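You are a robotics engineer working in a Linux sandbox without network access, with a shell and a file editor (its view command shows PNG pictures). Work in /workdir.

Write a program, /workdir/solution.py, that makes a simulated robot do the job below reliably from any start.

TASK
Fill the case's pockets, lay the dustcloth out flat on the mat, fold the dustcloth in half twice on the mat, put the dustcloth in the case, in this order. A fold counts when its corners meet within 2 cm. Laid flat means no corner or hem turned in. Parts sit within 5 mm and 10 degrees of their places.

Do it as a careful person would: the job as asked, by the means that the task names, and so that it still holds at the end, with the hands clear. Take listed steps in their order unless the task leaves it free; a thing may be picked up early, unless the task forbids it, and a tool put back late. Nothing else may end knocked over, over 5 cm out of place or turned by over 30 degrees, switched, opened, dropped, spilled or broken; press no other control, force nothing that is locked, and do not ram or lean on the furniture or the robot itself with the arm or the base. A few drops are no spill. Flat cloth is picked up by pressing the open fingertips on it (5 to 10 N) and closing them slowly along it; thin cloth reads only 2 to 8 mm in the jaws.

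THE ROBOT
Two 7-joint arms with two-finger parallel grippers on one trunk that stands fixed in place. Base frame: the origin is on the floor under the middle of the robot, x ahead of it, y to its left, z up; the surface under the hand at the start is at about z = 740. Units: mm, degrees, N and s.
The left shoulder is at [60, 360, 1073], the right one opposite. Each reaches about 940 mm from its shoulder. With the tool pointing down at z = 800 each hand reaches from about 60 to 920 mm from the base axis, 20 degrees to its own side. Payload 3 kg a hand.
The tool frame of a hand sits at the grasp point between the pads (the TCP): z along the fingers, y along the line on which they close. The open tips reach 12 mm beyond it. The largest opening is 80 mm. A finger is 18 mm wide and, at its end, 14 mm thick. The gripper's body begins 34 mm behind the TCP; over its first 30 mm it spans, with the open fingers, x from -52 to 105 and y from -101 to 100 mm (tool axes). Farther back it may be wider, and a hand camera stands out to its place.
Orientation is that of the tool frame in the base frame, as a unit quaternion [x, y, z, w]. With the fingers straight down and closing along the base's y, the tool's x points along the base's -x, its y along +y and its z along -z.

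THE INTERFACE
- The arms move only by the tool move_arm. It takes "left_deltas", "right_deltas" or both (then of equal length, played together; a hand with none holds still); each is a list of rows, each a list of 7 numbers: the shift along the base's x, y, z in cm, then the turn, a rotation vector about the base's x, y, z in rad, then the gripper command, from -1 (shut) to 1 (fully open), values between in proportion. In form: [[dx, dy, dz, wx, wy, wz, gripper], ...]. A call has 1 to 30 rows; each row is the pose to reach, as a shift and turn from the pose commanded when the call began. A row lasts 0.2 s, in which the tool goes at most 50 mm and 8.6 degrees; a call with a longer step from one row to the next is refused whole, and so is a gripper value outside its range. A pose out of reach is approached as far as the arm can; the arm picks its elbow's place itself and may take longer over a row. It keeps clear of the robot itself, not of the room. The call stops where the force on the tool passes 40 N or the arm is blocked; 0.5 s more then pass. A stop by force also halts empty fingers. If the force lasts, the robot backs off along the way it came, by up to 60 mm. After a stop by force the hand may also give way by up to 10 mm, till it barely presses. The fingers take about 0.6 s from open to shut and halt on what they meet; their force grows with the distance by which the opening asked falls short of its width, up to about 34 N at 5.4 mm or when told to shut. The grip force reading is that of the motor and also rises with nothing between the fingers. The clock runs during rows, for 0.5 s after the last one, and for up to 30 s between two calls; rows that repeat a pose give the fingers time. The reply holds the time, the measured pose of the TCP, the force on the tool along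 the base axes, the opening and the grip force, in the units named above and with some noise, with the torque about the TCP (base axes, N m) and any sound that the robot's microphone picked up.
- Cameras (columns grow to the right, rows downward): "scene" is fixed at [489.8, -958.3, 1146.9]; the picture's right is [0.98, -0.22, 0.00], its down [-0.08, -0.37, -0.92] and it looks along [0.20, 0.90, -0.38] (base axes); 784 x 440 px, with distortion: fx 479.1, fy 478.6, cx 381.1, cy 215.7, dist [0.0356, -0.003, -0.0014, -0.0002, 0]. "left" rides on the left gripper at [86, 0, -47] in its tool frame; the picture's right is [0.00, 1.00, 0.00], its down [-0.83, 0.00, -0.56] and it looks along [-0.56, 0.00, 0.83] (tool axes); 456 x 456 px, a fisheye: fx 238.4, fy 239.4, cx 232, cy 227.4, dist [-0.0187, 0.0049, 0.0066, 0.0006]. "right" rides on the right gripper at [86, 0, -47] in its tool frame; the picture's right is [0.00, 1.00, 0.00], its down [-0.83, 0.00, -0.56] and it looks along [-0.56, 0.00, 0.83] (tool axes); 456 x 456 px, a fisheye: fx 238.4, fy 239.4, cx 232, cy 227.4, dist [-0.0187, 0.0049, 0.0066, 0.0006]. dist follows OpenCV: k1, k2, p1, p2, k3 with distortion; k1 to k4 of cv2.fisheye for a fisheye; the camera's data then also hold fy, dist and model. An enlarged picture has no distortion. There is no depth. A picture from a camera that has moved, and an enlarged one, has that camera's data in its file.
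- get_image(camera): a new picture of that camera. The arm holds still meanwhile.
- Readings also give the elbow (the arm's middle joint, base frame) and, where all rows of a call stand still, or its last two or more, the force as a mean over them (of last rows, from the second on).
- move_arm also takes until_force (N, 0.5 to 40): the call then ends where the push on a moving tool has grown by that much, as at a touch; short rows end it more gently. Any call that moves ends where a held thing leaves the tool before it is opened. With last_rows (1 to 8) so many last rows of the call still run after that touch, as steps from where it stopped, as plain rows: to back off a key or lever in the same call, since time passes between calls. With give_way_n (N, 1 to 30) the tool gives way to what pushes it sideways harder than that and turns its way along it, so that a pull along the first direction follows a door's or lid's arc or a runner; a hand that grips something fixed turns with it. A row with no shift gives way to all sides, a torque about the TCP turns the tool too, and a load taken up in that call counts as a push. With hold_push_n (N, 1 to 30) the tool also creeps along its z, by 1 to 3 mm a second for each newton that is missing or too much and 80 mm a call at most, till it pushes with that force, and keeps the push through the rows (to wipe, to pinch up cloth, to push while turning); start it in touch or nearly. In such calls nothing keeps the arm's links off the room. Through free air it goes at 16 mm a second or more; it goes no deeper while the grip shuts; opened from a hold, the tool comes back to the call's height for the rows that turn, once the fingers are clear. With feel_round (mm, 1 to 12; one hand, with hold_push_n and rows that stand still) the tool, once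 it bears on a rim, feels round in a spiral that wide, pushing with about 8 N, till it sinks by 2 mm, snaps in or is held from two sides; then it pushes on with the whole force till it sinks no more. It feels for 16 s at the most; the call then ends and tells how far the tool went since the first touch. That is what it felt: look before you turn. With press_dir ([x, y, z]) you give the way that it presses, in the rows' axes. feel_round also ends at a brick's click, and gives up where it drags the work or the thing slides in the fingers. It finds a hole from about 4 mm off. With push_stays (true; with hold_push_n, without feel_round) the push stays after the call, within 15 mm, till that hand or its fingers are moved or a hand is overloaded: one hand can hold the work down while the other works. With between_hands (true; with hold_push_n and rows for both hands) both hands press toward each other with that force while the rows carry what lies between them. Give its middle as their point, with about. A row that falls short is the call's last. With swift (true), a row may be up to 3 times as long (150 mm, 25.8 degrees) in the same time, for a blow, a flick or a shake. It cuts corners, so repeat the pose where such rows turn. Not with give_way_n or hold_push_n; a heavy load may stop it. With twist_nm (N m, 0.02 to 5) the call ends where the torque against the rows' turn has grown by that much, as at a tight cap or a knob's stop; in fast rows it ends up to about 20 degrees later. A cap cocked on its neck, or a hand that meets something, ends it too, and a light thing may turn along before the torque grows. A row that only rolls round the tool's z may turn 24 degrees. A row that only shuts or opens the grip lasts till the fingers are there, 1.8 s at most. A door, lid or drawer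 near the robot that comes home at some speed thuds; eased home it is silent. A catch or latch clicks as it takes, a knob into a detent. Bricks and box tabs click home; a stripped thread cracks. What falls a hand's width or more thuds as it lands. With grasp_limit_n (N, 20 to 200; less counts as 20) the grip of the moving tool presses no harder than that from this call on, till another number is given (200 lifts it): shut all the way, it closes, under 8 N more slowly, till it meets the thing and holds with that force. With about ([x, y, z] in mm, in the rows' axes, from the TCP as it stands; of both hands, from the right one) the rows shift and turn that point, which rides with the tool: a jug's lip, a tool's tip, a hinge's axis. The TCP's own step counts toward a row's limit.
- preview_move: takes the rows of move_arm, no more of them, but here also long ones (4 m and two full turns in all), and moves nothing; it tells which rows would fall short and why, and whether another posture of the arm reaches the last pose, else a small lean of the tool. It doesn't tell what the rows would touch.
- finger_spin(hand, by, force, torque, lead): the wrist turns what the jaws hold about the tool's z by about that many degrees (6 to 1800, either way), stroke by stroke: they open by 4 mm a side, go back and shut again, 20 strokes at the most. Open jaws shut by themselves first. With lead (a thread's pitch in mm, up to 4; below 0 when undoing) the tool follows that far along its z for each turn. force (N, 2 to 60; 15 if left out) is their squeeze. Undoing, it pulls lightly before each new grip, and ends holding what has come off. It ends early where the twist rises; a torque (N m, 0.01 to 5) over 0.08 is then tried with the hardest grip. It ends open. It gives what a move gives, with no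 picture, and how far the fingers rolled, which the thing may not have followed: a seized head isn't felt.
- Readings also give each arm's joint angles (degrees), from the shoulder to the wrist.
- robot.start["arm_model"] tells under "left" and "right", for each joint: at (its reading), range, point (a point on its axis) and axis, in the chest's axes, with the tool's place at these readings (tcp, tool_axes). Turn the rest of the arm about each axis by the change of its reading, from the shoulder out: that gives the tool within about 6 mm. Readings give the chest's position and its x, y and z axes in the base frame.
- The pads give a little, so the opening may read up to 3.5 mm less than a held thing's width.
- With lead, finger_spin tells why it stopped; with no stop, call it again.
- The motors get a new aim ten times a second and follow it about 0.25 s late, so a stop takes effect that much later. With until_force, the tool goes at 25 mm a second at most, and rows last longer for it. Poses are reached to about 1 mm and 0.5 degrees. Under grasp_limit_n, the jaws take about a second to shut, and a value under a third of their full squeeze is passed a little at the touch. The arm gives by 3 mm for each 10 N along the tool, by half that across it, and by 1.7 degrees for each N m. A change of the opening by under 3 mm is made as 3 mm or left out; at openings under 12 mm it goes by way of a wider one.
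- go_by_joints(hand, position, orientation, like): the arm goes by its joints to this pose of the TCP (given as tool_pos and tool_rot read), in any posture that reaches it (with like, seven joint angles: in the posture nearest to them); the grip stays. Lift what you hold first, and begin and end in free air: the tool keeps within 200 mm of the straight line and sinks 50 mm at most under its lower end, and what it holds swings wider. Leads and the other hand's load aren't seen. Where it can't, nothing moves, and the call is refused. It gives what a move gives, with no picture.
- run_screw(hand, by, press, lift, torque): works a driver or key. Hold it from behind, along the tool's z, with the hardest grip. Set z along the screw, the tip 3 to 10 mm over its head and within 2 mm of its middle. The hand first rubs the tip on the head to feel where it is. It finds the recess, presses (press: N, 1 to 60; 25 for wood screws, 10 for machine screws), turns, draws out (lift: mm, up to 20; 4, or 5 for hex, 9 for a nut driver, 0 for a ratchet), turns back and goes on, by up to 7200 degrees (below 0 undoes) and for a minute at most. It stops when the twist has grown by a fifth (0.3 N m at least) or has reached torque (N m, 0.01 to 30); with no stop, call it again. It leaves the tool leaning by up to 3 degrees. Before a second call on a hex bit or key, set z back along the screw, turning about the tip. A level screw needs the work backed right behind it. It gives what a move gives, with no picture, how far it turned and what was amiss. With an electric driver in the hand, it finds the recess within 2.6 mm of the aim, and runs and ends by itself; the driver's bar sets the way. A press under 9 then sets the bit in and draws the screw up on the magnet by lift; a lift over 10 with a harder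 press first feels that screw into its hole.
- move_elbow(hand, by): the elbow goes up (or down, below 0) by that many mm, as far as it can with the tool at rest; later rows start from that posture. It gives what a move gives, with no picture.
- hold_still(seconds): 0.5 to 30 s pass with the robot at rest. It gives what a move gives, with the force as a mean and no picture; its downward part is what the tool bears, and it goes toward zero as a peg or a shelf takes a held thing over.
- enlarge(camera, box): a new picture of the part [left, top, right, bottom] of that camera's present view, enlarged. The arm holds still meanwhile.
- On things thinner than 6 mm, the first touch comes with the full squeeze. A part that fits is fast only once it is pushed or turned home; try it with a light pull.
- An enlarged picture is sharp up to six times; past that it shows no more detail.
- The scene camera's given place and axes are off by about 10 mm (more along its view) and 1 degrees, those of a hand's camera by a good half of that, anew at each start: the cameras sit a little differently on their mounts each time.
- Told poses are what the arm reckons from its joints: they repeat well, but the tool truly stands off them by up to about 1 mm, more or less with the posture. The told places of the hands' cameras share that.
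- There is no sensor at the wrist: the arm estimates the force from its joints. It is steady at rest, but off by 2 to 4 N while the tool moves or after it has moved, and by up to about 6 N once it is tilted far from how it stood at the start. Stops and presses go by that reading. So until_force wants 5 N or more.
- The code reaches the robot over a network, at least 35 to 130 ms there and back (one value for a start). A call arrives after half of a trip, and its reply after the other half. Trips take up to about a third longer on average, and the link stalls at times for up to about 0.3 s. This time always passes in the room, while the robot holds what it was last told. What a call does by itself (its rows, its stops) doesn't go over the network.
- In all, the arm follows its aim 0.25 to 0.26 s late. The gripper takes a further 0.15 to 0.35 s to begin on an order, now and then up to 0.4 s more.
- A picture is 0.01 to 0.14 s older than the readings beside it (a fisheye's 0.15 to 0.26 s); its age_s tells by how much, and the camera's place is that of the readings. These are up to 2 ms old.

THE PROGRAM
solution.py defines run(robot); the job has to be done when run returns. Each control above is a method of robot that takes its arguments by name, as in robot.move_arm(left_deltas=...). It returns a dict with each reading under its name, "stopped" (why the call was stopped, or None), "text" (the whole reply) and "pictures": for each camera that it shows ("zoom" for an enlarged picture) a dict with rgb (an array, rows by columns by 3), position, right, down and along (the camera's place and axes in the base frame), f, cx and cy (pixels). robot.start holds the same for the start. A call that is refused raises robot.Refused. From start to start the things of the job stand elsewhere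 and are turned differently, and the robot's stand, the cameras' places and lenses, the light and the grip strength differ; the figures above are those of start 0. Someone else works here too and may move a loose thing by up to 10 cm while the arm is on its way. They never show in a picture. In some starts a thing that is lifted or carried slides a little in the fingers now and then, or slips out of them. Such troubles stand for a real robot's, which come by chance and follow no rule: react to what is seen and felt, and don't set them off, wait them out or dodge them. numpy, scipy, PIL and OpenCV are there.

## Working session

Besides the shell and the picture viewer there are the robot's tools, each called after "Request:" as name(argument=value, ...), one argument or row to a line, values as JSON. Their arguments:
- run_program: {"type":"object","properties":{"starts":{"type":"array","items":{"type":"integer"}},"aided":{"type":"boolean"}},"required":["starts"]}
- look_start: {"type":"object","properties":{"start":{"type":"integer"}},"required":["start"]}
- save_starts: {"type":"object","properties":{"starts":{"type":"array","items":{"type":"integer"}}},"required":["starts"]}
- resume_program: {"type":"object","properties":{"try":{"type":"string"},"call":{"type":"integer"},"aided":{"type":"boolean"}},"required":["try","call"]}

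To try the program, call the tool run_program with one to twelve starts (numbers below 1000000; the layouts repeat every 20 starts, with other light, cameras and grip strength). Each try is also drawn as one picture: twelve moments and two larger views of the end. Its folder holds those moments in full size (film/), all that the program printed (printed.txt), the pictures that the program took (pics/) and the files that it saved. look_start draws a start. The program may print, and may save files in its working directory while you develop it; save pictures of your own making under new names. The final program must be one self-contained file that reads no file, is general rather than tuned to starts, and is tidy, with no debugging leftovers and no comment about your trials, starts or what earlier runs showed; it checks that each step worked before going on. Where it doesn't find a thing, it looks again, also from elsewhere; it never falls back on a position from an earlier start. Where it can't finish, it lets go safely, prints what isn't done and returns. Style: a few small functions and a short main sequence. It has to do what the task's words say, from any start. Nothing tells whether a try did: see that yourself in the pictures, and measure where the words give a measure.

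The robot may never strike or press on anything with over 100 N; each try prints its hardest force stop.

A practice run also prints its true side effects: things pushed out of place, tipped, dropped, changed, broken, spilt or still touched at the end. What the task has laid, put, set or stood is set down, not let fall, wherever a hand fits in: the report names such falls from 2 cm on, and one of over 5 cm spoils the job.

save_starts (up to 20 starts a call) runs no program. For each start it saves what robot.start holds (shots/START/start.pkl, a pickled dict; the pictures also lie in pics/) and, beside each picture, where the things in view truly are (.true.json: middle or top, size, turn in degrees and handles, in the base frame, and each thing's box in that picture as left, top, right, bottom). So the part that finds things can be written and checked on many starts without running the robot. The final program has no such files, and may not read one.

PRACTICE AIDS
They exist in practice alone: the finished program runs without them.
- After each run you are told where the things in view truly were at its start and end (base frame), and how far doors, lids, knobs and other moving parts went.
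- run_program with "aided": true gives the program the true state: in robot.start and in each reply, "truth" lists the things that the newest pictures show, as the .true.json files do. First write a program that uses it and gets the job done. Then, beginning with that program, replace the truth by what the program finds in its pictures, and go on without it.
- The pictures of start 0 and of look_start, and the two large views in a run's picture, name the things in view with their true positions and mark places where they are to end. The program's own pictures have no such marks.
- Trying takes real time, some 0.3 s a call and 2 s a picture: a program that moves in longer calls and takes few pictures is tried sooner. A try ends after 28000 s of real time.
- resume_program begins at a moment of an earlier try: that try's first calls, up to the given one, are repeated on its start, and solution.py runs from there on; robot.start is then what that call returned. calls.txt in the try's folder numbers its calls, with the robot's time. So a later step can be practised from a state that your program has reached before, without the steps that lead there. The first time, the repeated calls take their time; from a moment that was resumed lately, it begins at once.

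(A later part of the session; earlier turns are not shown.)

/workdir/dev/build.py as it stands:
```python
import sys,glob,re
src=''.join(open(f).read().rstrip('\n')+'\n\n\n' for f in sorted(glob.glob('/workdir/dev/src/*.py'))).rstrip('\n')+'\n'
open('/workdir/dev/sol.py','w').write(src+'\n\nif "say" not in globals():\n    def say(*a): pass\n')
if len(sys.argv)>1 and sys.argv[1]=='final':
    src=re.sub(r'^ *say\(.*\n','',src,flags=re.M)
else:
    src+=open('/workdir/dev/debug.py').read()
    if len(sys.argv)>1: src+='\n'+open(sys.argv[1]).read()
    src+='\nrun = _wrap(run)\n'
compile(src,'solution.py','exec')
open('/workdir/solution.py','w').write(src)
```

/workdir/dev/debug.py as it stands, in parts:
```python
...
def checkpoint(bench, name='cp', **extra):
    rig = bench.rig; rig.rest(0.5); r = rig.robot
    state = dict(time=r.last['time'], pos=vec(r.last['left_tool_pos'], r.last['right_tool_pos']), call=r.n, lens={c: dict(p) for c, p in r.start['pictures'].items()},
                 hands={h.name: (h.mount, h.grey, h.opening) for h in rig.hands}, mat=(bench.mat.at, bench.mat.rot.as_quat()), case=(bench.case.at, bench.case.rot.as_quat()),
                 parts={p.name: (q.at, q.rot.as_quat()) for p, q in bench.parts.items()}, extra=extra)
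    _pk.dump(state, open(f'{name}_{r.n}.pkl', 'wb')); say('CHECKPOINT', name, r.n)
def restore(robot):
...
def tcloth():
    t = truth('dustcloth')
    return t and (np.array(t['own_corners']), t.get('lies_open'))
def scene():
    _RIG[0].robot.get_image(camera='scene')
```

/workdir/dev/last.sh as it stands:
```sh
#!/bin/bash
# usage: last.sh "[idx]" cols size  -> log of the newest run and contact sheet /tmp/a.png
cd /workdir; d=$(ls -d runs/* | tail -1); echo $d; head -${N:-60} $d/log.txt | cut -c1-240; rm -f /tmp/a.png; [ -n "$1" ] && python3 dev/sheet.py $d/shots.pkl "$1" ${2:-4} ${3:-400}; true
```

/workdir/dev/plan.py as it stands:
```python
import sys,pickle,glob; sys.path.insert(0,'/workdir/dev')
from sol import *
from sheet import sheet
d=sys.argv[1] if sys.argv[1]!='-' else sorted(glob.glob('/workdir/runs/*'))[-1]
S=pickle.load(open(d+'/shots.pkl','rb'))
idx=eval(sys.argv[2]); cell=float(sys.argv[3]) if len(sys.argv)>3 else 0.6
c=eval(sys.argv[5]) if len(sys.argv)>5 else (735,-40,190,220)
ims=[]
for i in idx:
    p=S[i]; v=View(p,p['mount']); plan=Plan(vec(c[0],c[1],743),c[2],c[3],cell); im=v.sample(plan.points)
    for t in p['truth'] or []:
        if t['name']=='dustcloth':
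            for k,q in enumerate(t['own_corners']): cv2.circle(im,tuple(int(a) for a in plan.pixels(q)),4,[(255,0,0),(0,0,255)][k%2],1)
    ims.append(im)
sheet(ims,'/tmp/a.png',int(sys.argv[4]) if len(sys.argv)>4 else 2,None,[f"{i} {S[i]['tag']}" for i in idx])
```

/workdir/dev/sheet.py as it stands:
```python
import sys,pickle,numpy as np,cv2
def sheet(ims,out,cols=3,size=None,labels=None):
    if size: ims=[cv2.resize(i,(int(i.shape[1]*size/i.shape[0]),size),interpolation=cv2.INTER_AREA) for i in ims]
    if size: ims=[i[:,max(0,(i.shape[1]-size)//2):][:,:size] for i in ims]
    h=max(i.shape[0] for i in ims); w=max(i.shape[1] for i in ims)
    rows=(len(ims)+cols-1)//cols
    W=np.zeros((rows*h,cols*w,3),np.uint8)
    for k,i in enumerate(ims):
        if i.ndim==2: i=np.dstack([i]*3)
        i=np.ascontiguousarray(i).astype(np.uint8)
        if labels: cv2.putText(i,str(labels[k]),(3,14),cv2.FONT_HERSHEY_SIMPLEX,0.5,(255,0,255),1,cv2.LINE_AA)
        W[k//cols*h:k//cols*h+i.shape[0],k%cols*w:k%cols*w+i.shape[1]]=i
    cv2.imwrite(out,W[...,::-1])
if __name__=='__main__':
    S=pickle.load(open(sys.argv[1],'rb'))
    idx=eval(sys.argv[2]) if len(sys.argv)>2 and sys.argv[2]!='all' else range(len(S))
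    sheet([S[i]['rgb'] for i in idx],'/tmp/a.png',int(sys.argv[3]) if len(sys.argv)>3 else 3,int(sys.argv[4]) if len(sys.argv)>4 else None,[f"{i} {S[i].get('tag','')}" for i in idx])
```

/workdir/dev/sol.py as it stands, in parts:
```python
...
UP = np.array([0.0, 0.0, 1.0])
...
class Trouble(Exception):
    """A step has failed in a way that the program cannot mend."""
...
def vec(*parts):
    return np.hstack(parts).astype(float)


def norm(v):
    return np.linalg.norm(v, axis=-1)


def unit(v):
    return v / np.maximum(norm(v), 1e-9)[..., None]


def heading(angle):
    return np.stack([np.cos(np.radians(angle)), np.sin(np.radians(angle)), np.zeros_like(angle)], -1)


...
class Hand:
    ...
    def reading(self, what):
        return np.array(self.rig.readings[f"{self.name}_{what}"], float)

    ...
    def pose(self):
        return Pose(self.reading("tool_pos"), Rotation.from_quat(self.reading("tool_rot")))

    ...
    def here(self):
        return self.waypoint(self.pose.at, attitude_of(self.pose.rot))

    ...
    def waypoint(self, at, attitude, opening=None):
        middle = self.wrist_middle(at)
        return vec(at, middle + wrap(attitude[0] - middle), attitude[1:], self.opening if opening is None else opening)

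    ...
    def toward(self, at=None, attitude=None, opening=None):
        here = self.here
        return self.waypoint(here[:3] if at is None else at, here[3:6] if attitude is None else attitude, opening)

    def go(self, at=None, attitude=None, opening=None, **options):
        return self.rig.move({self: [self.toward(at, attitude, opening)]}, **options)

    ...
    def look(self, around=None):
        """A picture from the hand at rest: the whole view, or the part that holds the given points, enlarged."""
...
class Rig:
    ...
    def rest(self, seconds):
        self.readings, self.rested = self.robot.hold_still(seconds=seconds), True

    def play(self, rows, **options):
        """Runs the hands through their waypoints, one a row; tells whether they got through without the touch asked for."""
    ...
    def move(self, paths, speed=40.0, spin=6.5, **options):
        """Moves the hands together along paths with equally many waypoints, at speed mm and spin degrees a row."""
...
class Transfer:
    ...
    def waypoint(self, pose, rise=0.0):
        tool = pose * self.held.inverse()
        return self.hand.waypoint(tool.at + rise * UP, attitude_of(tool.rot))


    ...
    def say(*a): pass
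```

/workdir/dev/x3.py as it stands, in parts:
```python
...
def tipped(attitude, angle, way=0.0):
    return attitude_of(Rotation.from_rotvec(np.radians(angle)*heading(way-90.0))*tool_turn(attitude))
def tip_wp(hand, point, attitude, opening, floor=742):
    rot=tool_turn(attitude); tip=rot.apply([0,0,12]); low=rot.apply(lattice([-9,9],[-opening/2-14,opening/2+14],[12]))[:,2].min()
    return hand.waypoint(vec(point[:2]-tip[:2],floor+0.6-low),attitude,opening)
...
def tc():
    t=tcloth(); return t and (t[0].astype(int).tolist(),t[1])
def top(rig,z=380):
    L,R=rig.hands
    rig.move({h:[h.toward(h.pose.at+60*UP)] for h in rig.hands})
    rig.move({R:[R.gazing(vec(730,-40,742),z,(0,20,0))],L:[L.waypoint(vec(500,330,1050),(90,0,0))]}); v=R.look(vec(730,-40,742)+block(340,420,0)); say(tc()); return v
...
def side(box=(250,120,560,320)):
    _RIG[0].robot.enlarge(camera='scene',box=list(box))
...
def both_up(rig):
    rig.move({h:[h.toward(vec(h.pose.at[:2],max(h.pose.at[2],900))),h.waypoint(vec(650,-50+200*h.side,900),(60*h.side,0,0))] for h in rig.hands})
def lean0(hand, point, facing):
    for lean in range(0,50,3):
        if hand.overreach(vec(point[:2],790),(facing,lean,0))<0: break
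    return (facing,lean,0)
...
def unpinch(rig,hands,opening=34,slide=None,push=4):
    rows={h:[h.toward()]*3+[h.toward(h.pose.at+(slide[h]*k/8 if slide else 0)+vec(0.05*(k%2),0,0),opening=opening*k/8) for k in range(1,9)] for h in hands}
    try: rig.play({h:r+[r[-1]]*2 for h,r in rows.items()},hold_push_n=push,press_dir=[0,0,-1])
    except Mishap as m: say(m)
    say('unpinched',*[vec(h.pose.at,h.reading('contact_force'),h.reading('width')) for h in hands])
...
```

Request:
resume_program(
  try="027_start4",
  call=322,
  aided=true,
)

```text
start 4: the program ran to its end; ended at 626 s after 49 calls; force stops 0; side effects: none; picture: runs/028_start4/film.png
truly, at the start (base frame, mm): grease pot middle [625.0, 47.0, 763.0], turned 94.0 degrees; thread lock bottle middle [718.0, 119.0, 782.0], turned 86.0 degrees; tape roll middle [808.0, -160.0, 754.0], turned -58.0 degrees; wax stick middle [802.0, 55.0, 773.0], turned -166.0 degrees; bit box middle [664.0, -173.0, 756.0], turned 96.0 degrees; short screwdriver middle [761.0, -34.0, 756.0], turned -142.0 degrees; dustcloth middle [804.0, 258.0, 764.0], its own corners [[733.0, 298.0, 741.0], [778.0, 188.0, 740.0], [819.0, 167.0, 741.0], [877.0, 369.0, 743.0]], 24% lying open; mat top [745.0, -50.0, 742.0], turned -90.0 degrees; case top [676.0, -410.0, 744.0], turned -90.0 degrees
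truly, at the end (base frame, mm): grease pot middle [896.0, -334.0, 793.0], turned 44.0 degrees; thread lock bottle middle [902.0, -408.0, 812.0], turned 51.0 degrees; tape roll middle [823.0, -342.0, 784.0], turned -108.0 degrees; wax stick middle [821.0, -411.0, 803.0], turned 168.0 degrees; bit box middle [818.0, -489.0, 786.0], turned 89.0 degrees; short screwdriver middle [896.0, -488.0, 794.0], turned 134.0 degrees; dustcloth middle [681.0, -167.0, 753.0], its own corners [[577.0, -233.0, 743.0], [876.0, -207.0, 743.0], [631.0, -201.0, 743.0], [594.0, -22.0, 755.0]], 40% lying open; mat top [745.0, -50.0, 742.0], turned -90.0 degrees; case top [683.0, -415.0, 744.0], turned -91.0 degrees; leaflet middle [1067.0, -87.0, 873.0], turned -91.0 degrees
```

```bash
cd /workdir; d=$(ls -d runs/* | tail -1); cat $d/log.txt | cut -c1-420;  python3 dev/sheet.py $d/shots.pkl all 4 400
```

```text
restored /workdir/runs/027_start4/cpx_322.pkl 0.3872983346206903
[328 t544.8] pinch left [863.2  99.3] [358.  24.   0.] (30, 2.0, 8, 7, 0) touch 0.8 5.1 end 1.0 4.8 dt 4.3 WIDTH 0.0
[333 t554.6] pinch left [863.1  96.3] [358.  24.   0.] (30, 2.0, 8, 7, 0) touch 1.0 4.6 end 0.5 6.6 dt 3.6 WIDTH 0.0
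[338 t564.9] pinch left [863.   93.3] [358.  24.   0.] (30, 2.0, 8, 7, 0) touch 1.0 5.2 end 0.6 10.5 dt 4.6 WIDTH 0.0
[343 t577.7] pinch right [ 840.1 -209. ] [350.   6.   0.] (30, 2.0, 8, 7, 0) touch 1.3 5.8 end 1.2 6.8 dt 4.4 WIDTH 0.0
[348 t588.8] pinch right [ 840.6 -206. ] [350.   6.   0.] (30, 2.0, 8, 7, 0) touch 1.4 4.0 end 1.2 7.1 dt 5.3 WIDTH 0.0
[353 t599.2] pinch right [ 841.2 -203.1] [350.   6.   0.] (30, 2.0, 8, 7, 0) touch 1.2 4.6 end 1.1 6.7 dt 4.7 WIDTH 2.0
[359 t606.8] ([[595, -247, 753], [609, -203, 1050], [596, -230, 830], [599, -14, 756]], 0.21) 0.0 2.0 [ 0.4  0.  -0.3] [ 1.2 -2.5 -0.5]
[360 t607.9] CHECKPOINT cpx 360
[362 t613.8] ([[577, -233, 743], [875, -206, 746], [631, -201, 743], [594, -22, 755]], 0.4)
[366 t618.6] unpinched [866.2 134.6 756.7  -0.2  -0.8   4.2  34.3] [ 865.8 -195.2  758.2    3.1   -1.1    3.4   34. ]
[370 t624.4] ([[577, -233, 743], [876, -207, 743], [631, -201, 743], [594, -22, 755]], 0.4)
[371 t625.5] CHECKPOINT cpx 371
real 167 cpu 1
```

View /tmp/a.png

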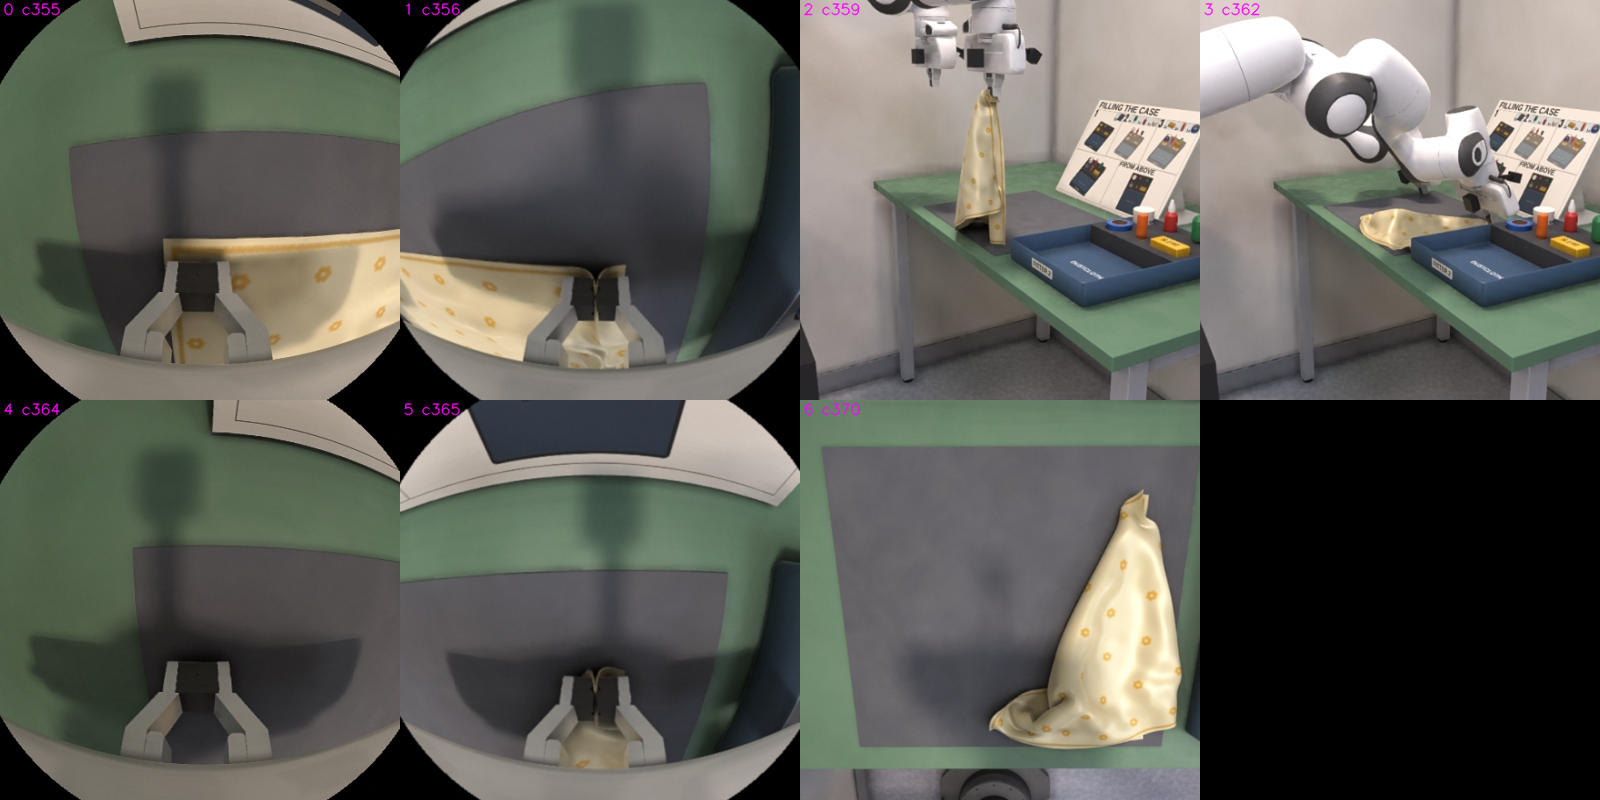

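```bash
cd /workdir && cat >> dev/xp.py <<'E'
def tpinch(h, p, a, opening, rows=10, push=7, twist=0, undo=True, pic=False):
    rig=h.rig; w=tip_wp(h,p,a,opening)
    rig.move({h:[vec(w[:2],max(h.pose.at[2],w[2]+25),w[3:]),w+vec(0,0,6,0,0,0,0)]})
    t0=rig.readings['time']
    try:
        rig.play({h:[w+vec(0,0,z,0,0,0,0) for z in (4,2.5,1,0,-0.5)]})
        f0=h.reading('contact_force')[2]
        rig.play({h:[h.toward()]*3+[vec(h.here[:3]+vec(0.05*(k%2+1),0,0),h.here[3]+twist*min(k/rows,1),h.here[4:6],o) for k,o in enumerate([*np.linspace(opening,0,rows),0,0])]},hold_push_n=push,press_dir=[0,0,-1])
    except Mishap: say('MISHAP'); f0=0
    f1=h.reading('contact_force')[2]; z=h.pose.at[2]; t=rig.readings['time']-t0; h.go(h.pose.at+10*UP,speed=5); wd=h.reading('width')
    say('pinch',h.name,p[:2],vec(a),'open',opening,'rows',rows,'push',push,'twist',twist,'f',f0,f1,'z',z-w[2],'dt',t,'WIDTH',wd)
    if pic: h.look()
    if undo and wd>0.6:
        h.go(vec(h.pose.at[:2],z+1),speed=5); unpinch(rig,[h],opening+4); h.go(h.pose.at+10*UP,speed=5)
    return wd>0.6
E
cat dev/xp.py > dev/x3.py; cat >> dev/x3.py <<'E'
VERBOSE=100
def run(robot):
    bench=restore(robot); rig=bench.rig; L,R=rig.hands
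    both_up(rig); c=tcloth()[0]
    # same place, easier and easier until it works
    for p,f,lean in ((vec(863,92,742),0,16),(vec(861,-10,742),0,24),(vec(760,115,742),90,0),(vec(660,113,742),90,12)):
        for op,rows,push,tw in ((30,8,7,0),(30,8,7,12),(30,8,12,0),(42,10,7,0),(54,12,7,0)):
            if tpinch(L,p-(op-30)/2*vec(0,1,0)*(f==0),(f,lean,0),op,rows,push,tw,pic=False): break
    top(rig)
E
python3 dev/build.py dev/x3.py
```

```text
(no output)
```

Request:
resume_program(
  try="027_start4",
  call=322,
  aided=true,
)

```text
start 4: the program crashed; ended at 556 s after 13 calls; force stops 0; side effects: dust cloth is still touched; picture: runs/029_start4/film.png
truly, at the start (base frame, mm): grease pot middle [625.0, 47.0, 763.0], turned 94.0 degrees; thread lock bottle middle [718.0, 119.0, 782.0], turned 86.0 degrees; tape roll middle [808.0, -160.0, 754.0], turned -58.0 degrees; wax stick middle [802.0, 55.0, 773.0], turned -166.0 degrees; bit box middle [664.0, -173.0, 756.0], turned 96.0 degrees; short screwdriver middle [761.0, -34.0, 756.0], turned -142.0 degrees; dustcloth middle [804.0, 258.0, 764.0], its own corners [[733.0, 298.0, 741.0], [778.0, 188.0, 740.0], [819.0, 167.0, 741.0], [877.0, 369.0, 743.0]], 24% lying open; mat top [745.0, -50.0, 742.0], turned -90.0 degrees; case top [676.0, -410.0, 744.0], turned -90.0 degrees
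truly, at the end (base frame, mm): grease pot middle [896.0, -334.0, 793.0], turned 44.0 degrees; thread lock bottle middle [902.0, -408.0, 812.0], turned 51.0 degrees; tape roll middle [823.0, -342.0, 784.0], turned -108.0 degrees; wax stick middle [821.0, -411.0, 803.0], turned 168.0 degrees; bit box middle [818.0, -489.0, 786.0], turned 89.0 degrees; short screwdriver middle [896.0, -488.0, 794.0], turned 134.0 degrees; dustcloth middle [720.0, -55.0, 744.0], its own corners [[864.0, 120.0, 743.0], [844.0, -233.0, 744.0], [578.0, -233.0, 743.0], [592.0, 102.0, 743.0]], 92% lying open; mat top [745.0, -50.0, 742.0], turned -90.0 degrees; case top [683.0, -415.0, 744.0], turned -91.0 degrees; blue kit case middle [757.0, -416.0, 763.0], turned -91.0 degrees; leaflet middle [1067.0, -87.0, 873.0], turned -91.0 degrees
Traceback (most recent call last):
  File "solution.py", line 925, in run
    try: fn(rec)
         ~~^^^^^
  File "solution.py", line 1033, in run
    if tpinch(L,p-(op-30)/2*vec(0,1,0)*(f==0),(f,lean,0),op,rows,push,tw,pic=False): break
       ~~~~~~^^^^^^^^^^^^^^^^^^^^^^^^^^^^^^^^^^^^^^^^^^^^^^^^^^^^^^^^^^^^^^^^^^^^^^
  File "solution.py", line 1020, in tpinch
    f1=h.reading('contact_force')[2]; z=h.pose.at[2]; t=rig.readings['time']-t0; h.go(h.pose.at+10*UP,speed=5); wd=h.reading('width')
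                                                                                 ~~~~^^^^^^^^^^^^^^^^^^^^^^^^^
  File "solution.py", line 280, in go
    return self.rig.move({self: [self.toward(at, attitude, opening)]}, **options)
           ~~~~~~~~~~~~~^^^^^^^^^^^^^^^^^^^^^^^^^^^^^^^^^^^^^^^^^^^^^^^^^^^^^^^^^
  File "solution.py", line 344, in move
    if not self.play(dict(zip(paths, chunk.swapaxes(0, 1))), **options):
           ~~~~~~~~~^^^^^^^^^^^^^^^^^^^^^^^^^^^^^^^^^^^^^^^^^^^^^^^^^^^
  File "solution.py", line 331, in play
    raise Mishap(stop)
<run_path>.Mishap: stopped in row 2 (left hand): the held thing left the tool; the commanded pose is now the measured one
```

```bash
cd /workdir; d=$(ls -d runs/* | tail -1); cat $d/log.txt | cut -c1-220;  python3 dev/plan.py - "[-1]" 0.5 1
```

```text
restored /workdir/runs/027_start4/cpx_322.pkl 0.3872983346206903
[327 t542.9] pinch left [863.  92.] [ 0. 16.  0.] open 30 rows 8 push 7 twist 0 f 3.4 6.7 z 1.0 dt 6.5 WIDTH 0.0
   [text] 330 ['left hand m can: row 7 (row 7: the arm is stretched; short by 0.0 mm and 0.0 degrees)']
[331 t549.6] pinch left [863.  92.] [ 0. 16.  0.] open 30 rows 8 push 7 twist 12 f 5.1 5.8 z 0.9 dt 4.1 WIDTH 0.0
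   [text] 334 ['left hand m can: row 7 (row 7: the arm is stretched; short by 0.0 mm and 0.0 degrees)']
   [stop] 335 stopped in row 2 (left hand): the held thing left the tool; the commanded pose is now the measured o [-0.1, 0.3, 0.3] [1.2, 0.1, -0.2]
real 32 cpu 1Traceback (most recent call last):
  File "/workdir/dev/plan.py", line 10, in <module>
    p=S[i]; v=View(p,p['mount']); plan=Plan(vec(c[0],c[1],743),c[2],c[3],cell); im=v.sample(plan.points)
      ~^^^
IndexError: list index out of range
```

View /tmp/a.png

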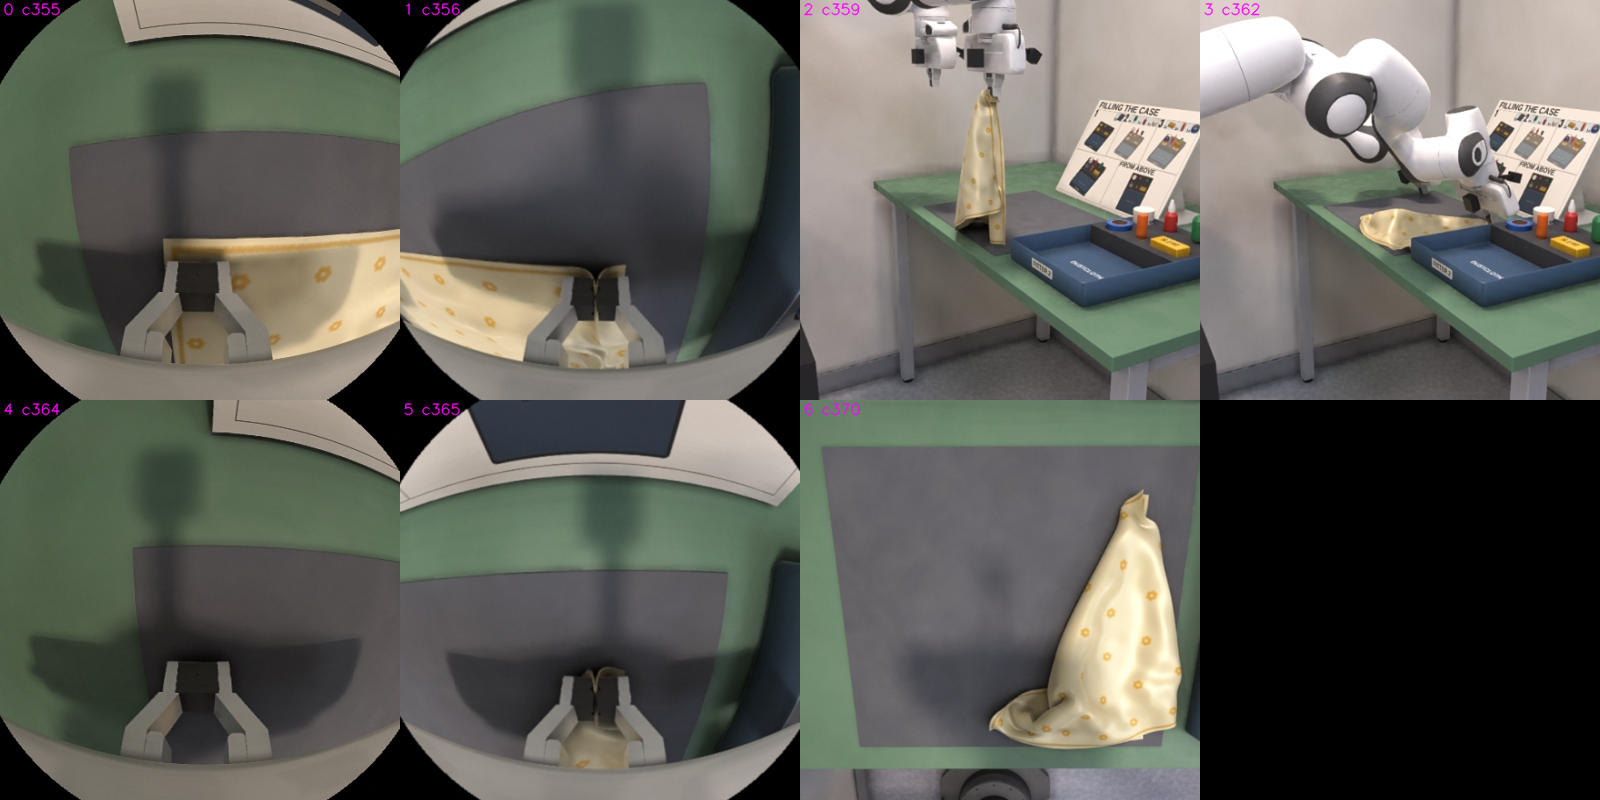

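```bash
cd /workdir && sed -i 's#^d=sys.argv\[1\]#import os; os.system("rm -f /tmp/a.png")\nd=sys.argv[1]#' dev/plan.py && python3 - <<'E'
s=open('dev/xp.py').read()
s=s.replace("""t=rig.readings['time']-t0; h.go(h.pose.at+10*UP,speed=5); wd=h.reading('width')""","""t=rig.readings['time']-t0; w0=h.reading('width')
    try: h.go(h.pose.at+14*UP,speed=5)
    except Mishap: pass
    wd=h.reading('width')""").replace("'dt',t,'WIDTH',wd)","'dt',t,'WIDTH',w0,wd)")
open('dev/xp.py','w').write(s)
E
cat dev/xp.py > dev/x3.py; cat >> dev/x3.py <<'E'
VERBOSE=60
def run(robot):
    bench=restore(robot); rig=bench.rig; L,R=rig.hands
    both_up(rig); c=tcloth()[0]
    for p,f,lean in ((vec(750,115,742),90,0),(vec(863,92,742),0,22),(vec(660,113,742),90,12),(vec(700,0,742),0,0),(vec(800,20,742),0,15)):
        for op,rows,push,tw in ((30,8,7,0),(40,10,7,0),(40,10,10,0),(52,12,7,0),(52,12,10,0)):
            if tpinch(L,p-(op-30)/2*vec(0,1,0)*(f==0),(f,lean,0),op,rows,push,tw,pic=False): break
    top(rig)
E
python3 dev/build.py dev/x3.py
```

```text
(no output)
```

Request:
resume_program(
  try="027_start4",
  call=322,
  aided=true,
)

```text
start 4: the program ran to its end; ended at 694 s after 60 calls; force stops 0; side effects: none; picture: runs/030_start4/film.png
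truly, at the start (base frame, mm): grease pot middle [625.0, 47.0, 763.0], turned 94.0 degrees; thread lock bottle middle [718.0, 119.0, 782.0], turned 86.0 degrees; tape roll middle [808.0, -160.0, 754.0], turned -58.0 degrees; wax stick middle [802.0, 55.0, 773.0], turned -166.0 degrees; bit box middle [664.0, -173.0, 756.0], turned 96.0 degrees; short screwdriver middle [761.0, -34.0, 756.0], turned -142.0 degrees; dustcloth middle [804.0, 258.0, 764.0], its own corners [[733.0, 298.0, 741.0], [778.0, 188.0, 740.0], [819.0, 167.0, 741.0], [877.0, 369.0, 743.0]], 24% lying open; mat top [745.0, -50.0, 742.0], turned -90.0 degrees; case top [676.0, -410.0, 744.0], turned -90.0 degrees
truly, at the end (base frame, mm): grease pot middle [896.0, -334.0, 793.0], turned 44.0 degrees; thread lock bottle middle [902.0, -408.0, 812.0], turned 51.0 degrees; tape roll middle [823.0, -342.0, 784.0], turned -108.0 degrees; wax stick middle [821.0, -411.0, 803.0], turned 168.0 degrees; bit box middle [818.0, -489.0, 786.0], turned 89.0 degrees; short screwdriver middle [896.0, -488.0, 794.0], turned 134.0 degrees; dustcloth middle [724.0, -40.0, 746.0], its own corners [[850.0, 126.0, 743.0], [864.0, -189.0, 744.0], [592.0, -218.0, 743.0], [612.0, 111.0, 754.0]], 82% lying open; mat top [745.0, -50.0, 742.0], turned -90.0 degrees; case top [683.0, -415.0, 744.0], turned -91.0 degrees; leaflet middle [1067.0, -87.0, 873.0], turned -91.0 degrees
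```

```bash
cd /workdir; d=$(ls -d runs/* | tail -1); cat $d/log.txt | cut -c1-220;  python3 dev/plan.py - "[-1]" 0.5 1
```

```text
restored /workdir/runs/027_start4/cpx_322.pkl 0.3872983346206903
[327 t544.3] pinch left [750. 115.] [90.  0.  0.] open 30 rows 8 push 7 twist 0 f 5.7 7.5 z 0.8 dt 10.3 WIDTH 0.0 0.0
[331 t554.7] pinch left [750. 115.] [90.  0.  0.] open 40 rows 10 push 7 twist 0 f 3.9 5.5 z 0.9 dt 7.7 WIDTH 2.0 2.0
[333 t559.2] unpinched [750.3 114.7 755.5   0.    0.8   5.3  43.6]
[338 t571.9] pinch left [863.  92.] [ 0. 22.  0.] open 30 rows 8 push 7 twist 0 f 4.9 5.5 z 0.6 dt 6.4 WIDTH 0.0 0.0
[342 t586.3] pinch left [863.  87.] [ 0. 22.  0.] open 40 rows 10 push 7 twist 0 f 2.7 5.8 z 0.7 dt 12.2 WIDTH 0.0 0.0
[346 t599.1] pinch left [863.  87.] [ 0. 22.  0.] open 40 rows 10 push 10 twist 0 f 4.9 10.7 z 0.3 dt 10.6 WIDTH 2.6 1.7
[348 t608.1] unpinched [858.2  87.9 756.7   0.3   0.1   2.8  44.6]
[353 t621.2] pinch left [660. 113.] [90. 12.  0.] open 30 rows 8 push 7 twist 0 f 5.9 6.2 z 0.7 dt 6.8 WIDTH 0.0 0.0
[357 t634.6] pinch left [660. 113.] [90. 12.  0.] open 40 rows 10 push 7 twist 0 f 4.7 6.0 z 0.6 dt 10.8 WIDTH 2.3 2.3
[359 t638.9] unpinched [660.9 110.1 757.2   0.7  -0.1   4.6  44.2]
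[364 t650.9] pinch left [700.   0.] [0. 0. 0.] open 30 rows 8 push 7 twist 0 f 3.9 6.1 z 0.7 dt 6.2 WIDTH 0.0 0.0
[368 t663.6] pinch left [700.  -5.] [0. 0. 0.] open 40 rows 10 push 7 twist 0 f 3.0 7.0 z 0.7 dt 10.2 WIDTH 2.0 2.0
[370 t668.2] unpinched [701.   -5.2 755.5  -0.4  -0.1   2.2  43.6]
[375 t683.0] pinch left [800.  20.] [ 0. 15.  0.] open 30 rows 8 push 7 twist 0 f 3.7 7.4 z 1.1 dt 10.8 WIDTH 2.0 2.0
[377 t687.1] unpinched [796.7  19.9 757.4   0.1  -0.5   3.2  33.7]
[382 t693.8] ([[850, 126, 743], [864, -189, 744], [592, -218, 743], [612, 111, 754]], 0.82)
real 228 cpu 1
```

View /tmp/a.png

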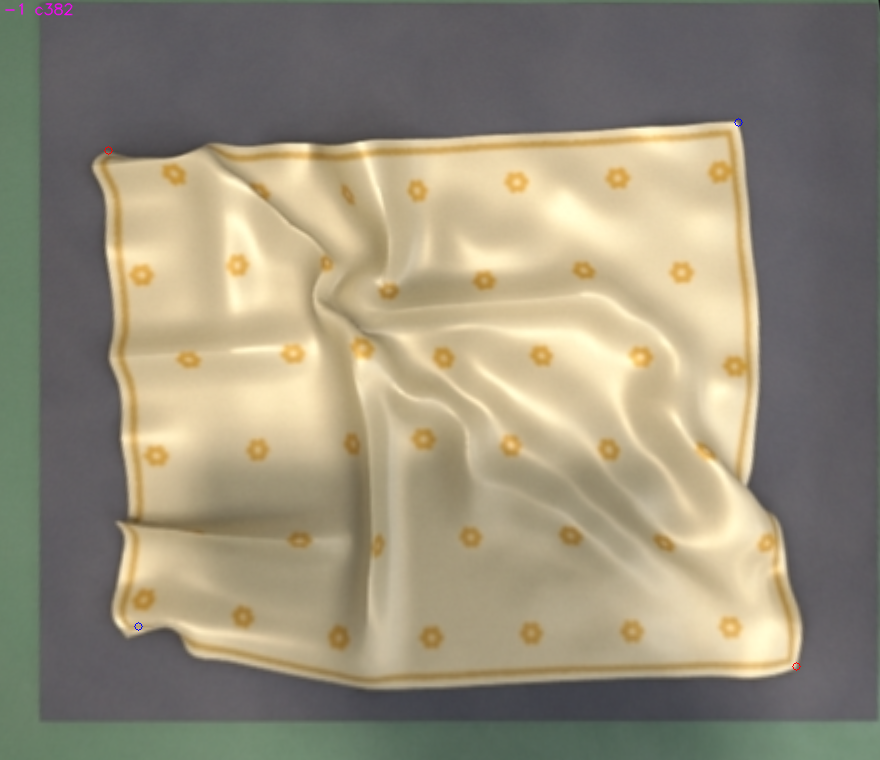

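```bash
cd /workdir
cat >> dev/xp.py <<'E'
def hem(h, corner, along, inward, facing=None, side=7, inset=7, lean=None):
    for op,push in ((44,9),(52,10),(60,10)):
        p=vec(corner[:2],742)+heading(float(along))*(op/2+side)+heading(float(inward))*inset
        f=inward+180 if facing is None else facing
        a=lean0(h,p,f) if lean is None else (f,lean,0)
        p=p+heading(float(f))*9*np.sign(a[1])*(abs(a[1])>5)*0.5
        h.rig.move({h:[h.toward(vec(p[:2],max(790,h.pose.at[2])),a,op)]})
        if tpinch(h,p,a,op,op//4,push,undo=False): return True
    raise Trouble('no pinch')
E
cat dev/xp.py > dev/x3.py; cat >> dev/x3.py <<'E'
VERBOSE=100
def run(robot):
    bench=restore(robot); rig=bench.rig; L,R=rig.hands
    both_up(rig); c=tcloth()[0]
    hem(L,c[0],-92,178); hem(R,c[1],80,170)
    L.look(); R.look()
    Y={L:-28+132,R:-28-132}
    rig.move({h:[h.toward(vec(760,Y[h]-12*h.side,900),(0,10,0)),h.toward(vec(600,Y[h],1075),(0,0,0))] for h in rig.hands},speed=20)
    rig.rest(1.0); scene(); say(tc(),L.reading('width'),R.reading('width'),L.reading('contact_force'),R.reading('contact_force'))
    checkpoint(bench,'cpx')
    rig.move({h:[h.waypoint(vec(545,Y[h],1065),(0,0,0)),h.waypoint(vec(555,Y[h],1040),(0,0,0)),h.waypoint(vec(825,Y[h],775),(0,20,0)),h.waypoint(vec(860,Y[h],759),(0,20,0))] for h in rig.hands},speed=20)
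    scene(); say(tc()); L.look(); R.look()
    checkpoint(bench,'cpx')
    unpinch(rig,rig.hands,48,slide={h:vec(0,24*h.side,0) for h in rig.hands},push=6); top(rig)
    checkpoint(bench,'cpx')
E
python3 dev/build.py dev/x3.py
```

```text
(no output)
```

Request:
resume_program(
  try="027_start4",
  call=322,
  aided=true,
)

```text
start 4: the program ran to its end; ended at 590 s after 30 calls; force stops 0; side effects: none; picture: runs/031_start4/film.png
truly, at the start (base frame, mm): grease pot middle [625.0, 47.0, 763.0], turned 94.0 degrees; thread lock bottle middle [718.0, 119.0, 782.0], turned 86.0 degrees; tape roll middle [808.0, -160.0, 754.0], turned -58.0 degrees; wax stick middle [802.0, 55.0, 773.0], turned -166.0 degrees; bit box middle [664.0, -173.0, 756.0], turned 96.0 degrees; short screwdriver middle [761.0, -34.0, 756.0], turned -142.0 degrees; dustcloth middle [804.0, 258.0, 764.0], its own corners [[733.0, 298.0, 741.0], [778.0, 188.0, 740.0], [819.0, 167.0, 741.0], [877.0, 369.0, 743.0]], 24% lying open; mat top [745.0, -50.0, 742.0], turned -90.0 degrees; case top [676.0, -410.0, 744.0], turned -90.0 degrees
truly, at the end (base frame, mm): grease pot middle [896.0, -334.0, 793.0], turned 44.0 degrees; thread lock bottle middle [902.0, -408.0, 812.0], turned 51.0 degrees; tape roll middle [823.0, -342.0, 784.0], turned -108.0 degrees; wax stick middle [821.0, -411.0, 803.0], turned 168.0 degrees; bit box middle [818.0, -489.0, 786.0], turned 89.0 degrees; short screwdriver middle [896.0, -488.0, 794.0], turned 134.0 degrees; dustcloth middle [717.0, -22.0, 747.0], its own corners [[864.0, 139.0, 743.0], [867.0, -167.0, 743.0], [618.0, -183.0, 743.0], [579.0, 142.0, 751.0]], 87% lying open; mat top [745.0, -50.0, 742.0],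 turned -90.0 degrees; case top [683.0, -415.0, 744.0], turned -91.0 degrees; leaflet middle [1067.0, -87.0, 873.0], turned -91.0 degrees
```

```bash
cd /workdir; dev/last.sh all 4 400
```

```text
runs/031_start4
restored /workdir/runs/027_start4/cpx_322.pkl 0.3872983346206903
[328 t546.5] pinch left [868.5  93.1] [358.  24.   0.] open 44 rows 11 push 9 twist 0 f 5.5 9.0 z 0.6 dt 10.3 WIDTH 2.3 2.0
[333 t562.6] pinch right [ 846.6 -204. ] [350.   6.   0.] open 44 rows 11 push 9 twist 0 f 3.8 8.9 z 0.9 dt 10.9 WIDTH 2.0 2.0
[339 t570.3] ([[598, 109, 1044], [606, -163, 1061], [620, -191, 808], [585, 140, 818]], 0.18) 2.0 2.0 [ 0.   1.  -0.1] [ 1.5 -0.3 -1.8]
[340 t571.5] CHECKPOINT cpx 340
[342 t577.4] ([[861, 113, 742], [870, -161, 748], [618, -183, 743], [579, 143, 751]], 0.84)
[346 t579.8] CHECKPOINT cpx 346
[347 t582.9] unpinched [860.2 125.5 757.4  -0.7  -5.4   5.8  48.5] [ 860.3 -182.5  757.8    2.5    2.7    3.4   47.9]
[351 t588.5] ([[864, 139, 743], [867, -167, 743], [618, -183, 743], [579, 142, 751]], 0.87)
[352 t589.7] CHECKPOINT cpx 352
real 95 cpu 1
```

View /tmp/a.png

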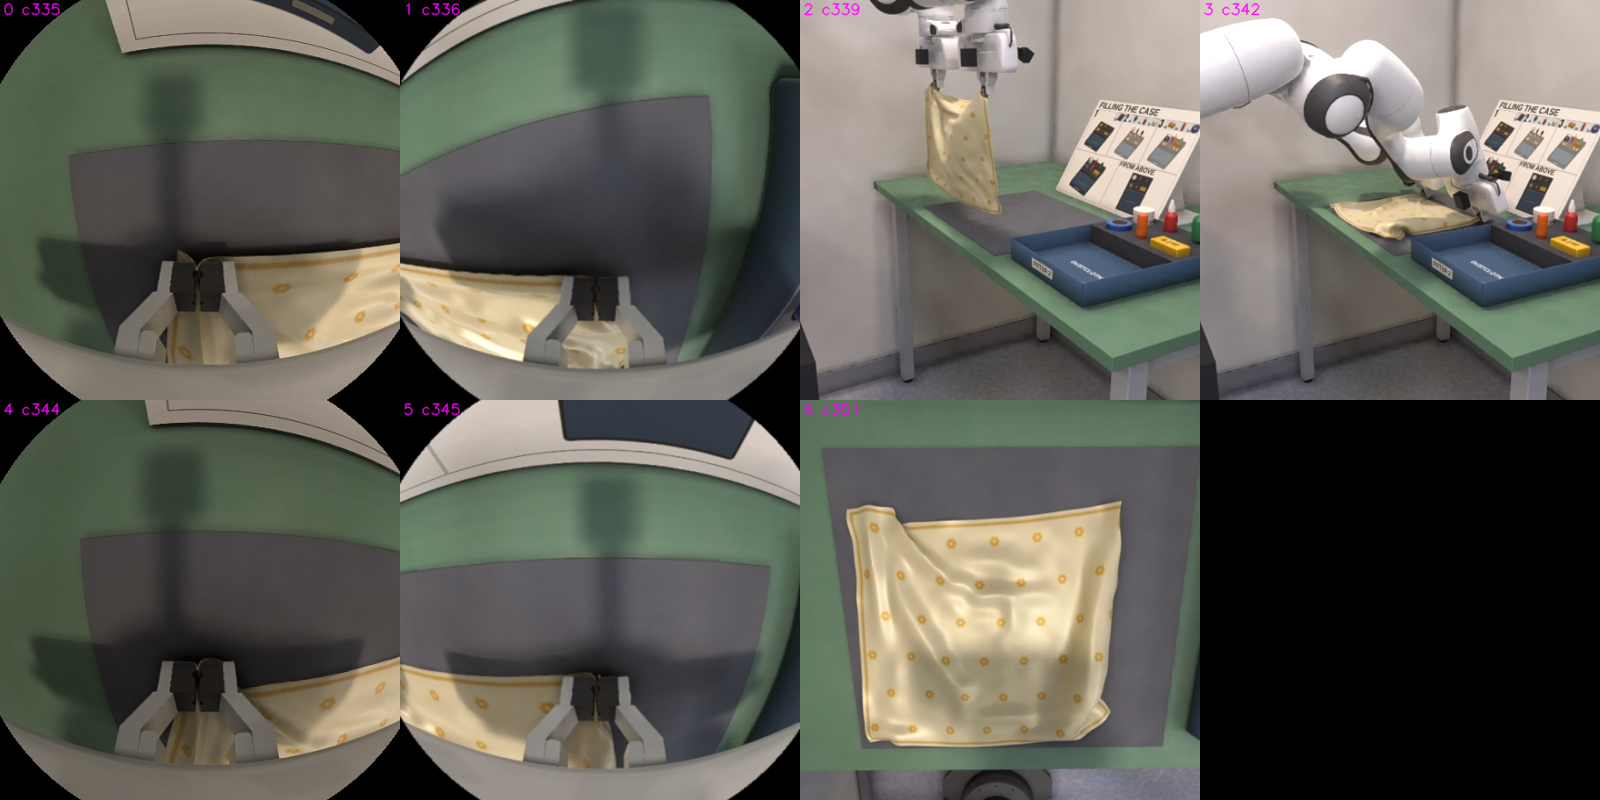

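```bash
cd /workdir && python3 - <<'E'
import pickle,cv2,numpy as np
ims=[]
for r,i in (('024',2),('031',2),('031',3),('028',2)):
    S=pickle.load(open(f'runs/{r}_start4/shots.pkl','rb')); im=S[i]['rgb']
    c=im[70:330,290:550] if i==2 else im[110:370,290:550]
    ims.append(cv2.resize(c,None,fx=2.5,fy=2.5,interpolation=cv2.INTER_CUBIC))
cv2.imwrite('/tmp/a.png',np.vstack([np.hstack(ims[:2]),np.hstack(ims[2:])])[...,::-1])
E
```

```text
(no output)
```

View /tmp/a.png

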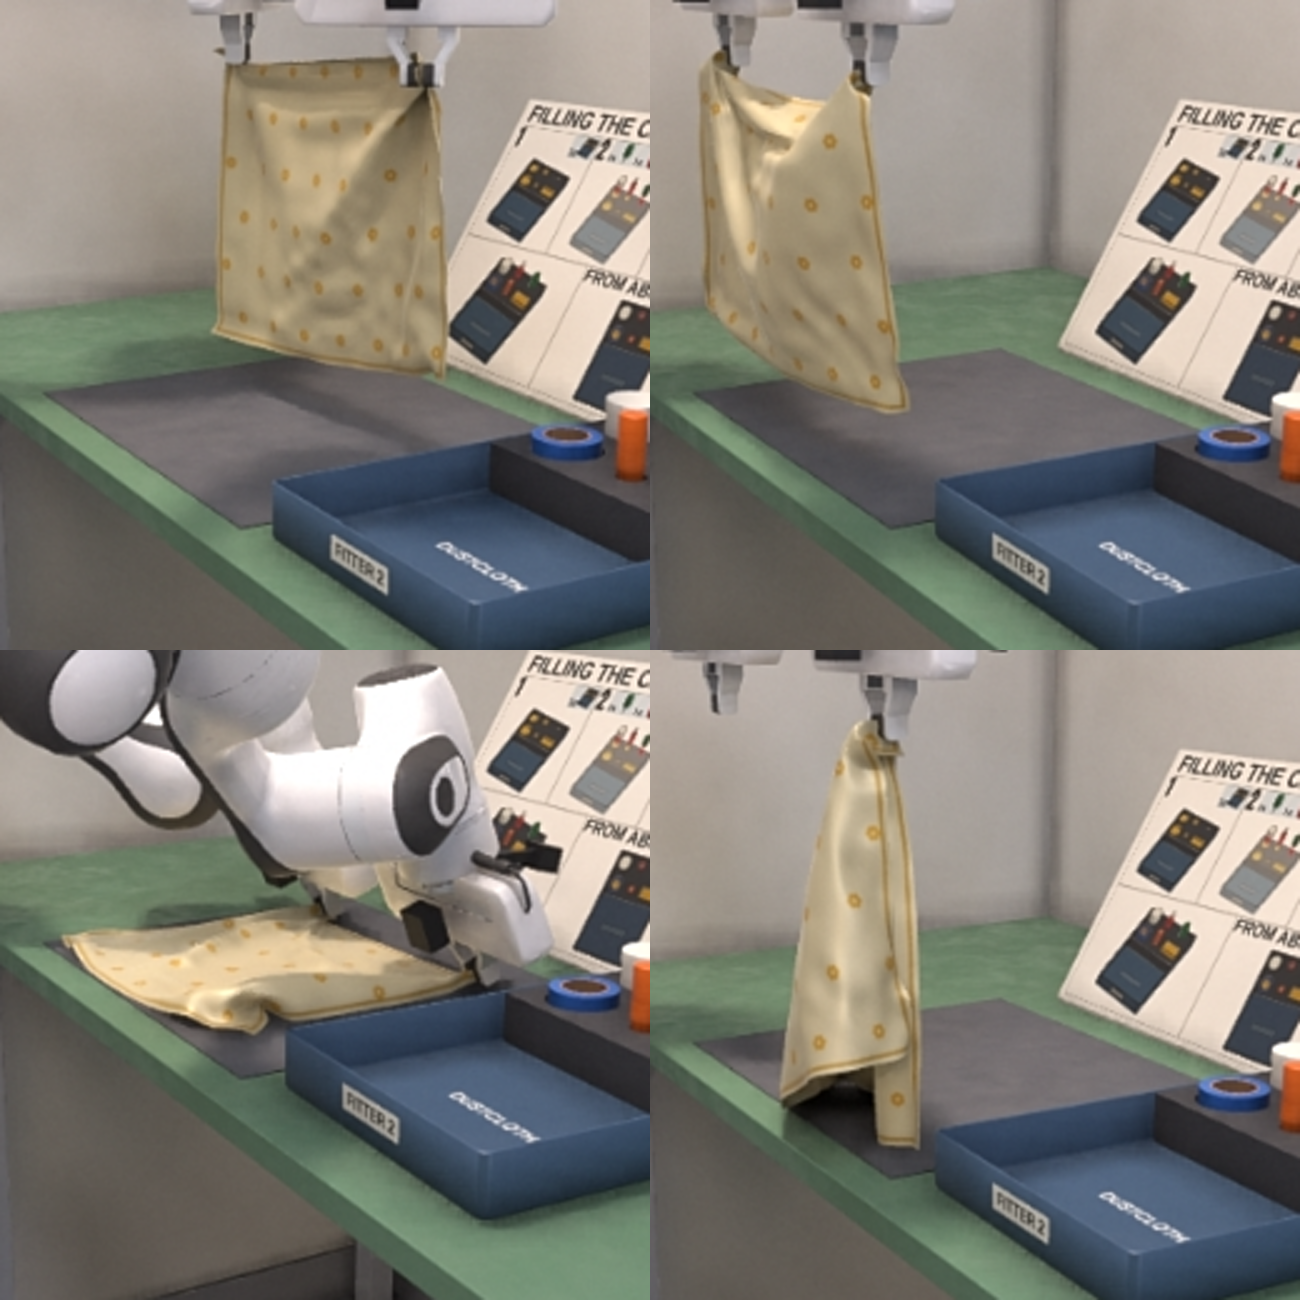

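```bash
cd /workdir && cat >> dev/xp.py <<'E'
def spread(rig, most=60, force=5):
    L,R=rig.hands; d=unit(L.pose.at-R.pose.at)
    rig.move({h:[h.toward(h.pose.at+h.side*d*most)] for h in rig.hands},speed=2,until_force=force)
    rig.rest(0.5); say('spread',norm(L.pose.at-R.pose.at),L.reading('contact_force'),R.reading('contact_force'))
    return norm(L.pose.at-R.pose.at)
E
cat dev/xp.py > dev/x3.py; cat >> dev/x3.py <<'E'
VERBOSE=100
def run(robot):
    bench=restore(robot); rig=bench.rig; L,R=rig.hands
    both_up(rig); c=tcloth()[0]
    hem(L,c[3],0,-90,lean=0,inset=10); hem(R,c[2],5,95,lean=8,inset=12)
    L.look(); R.look()
    Y={L:-28+150,R:-28-150}; A={h:(90*h.side,0,0) for h in rig.hands}
    rig.move({h:[h.toward(vec(700,Y[h],900),A[h]),h.toward(vec(760,Y[h],1070),A[h])] for h in rig.hands},speed=20)
    s=spread(rig); Y={h:-28+h.side*(s/2-2) for h in rig.hands}
    rig.rest(1.0); side((290,70,550,330)); say(tc())
    checkpoint(bench,'cpx')
    rig.move({h:[h.waypoint(vec(885,Y[h],1040),tipped(A[h],35)),h.waypoint(vec(870,Y[h],1005),tipped(A[h],30)),h.waypoint(vec(640,Y[h],775),A[h]),h.waypoint(vec(605,Y[h],758),(90*h.side,4-4*h.side,0))] for h in rig.hands},speed=20)
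    side((290,110,550,370)); say(tc()); L.look(); R.look()
    checkpoint(bench,'cpx')
    unpinch(rig,rig.hands,48,slide={h:vec(-24,0,0) for h in rig.hands},push=6); top(rig)
    checkpoint(bench,'cpx')
E
python3 dev/build.py dev/x3.py
```

```text
(no output)
```

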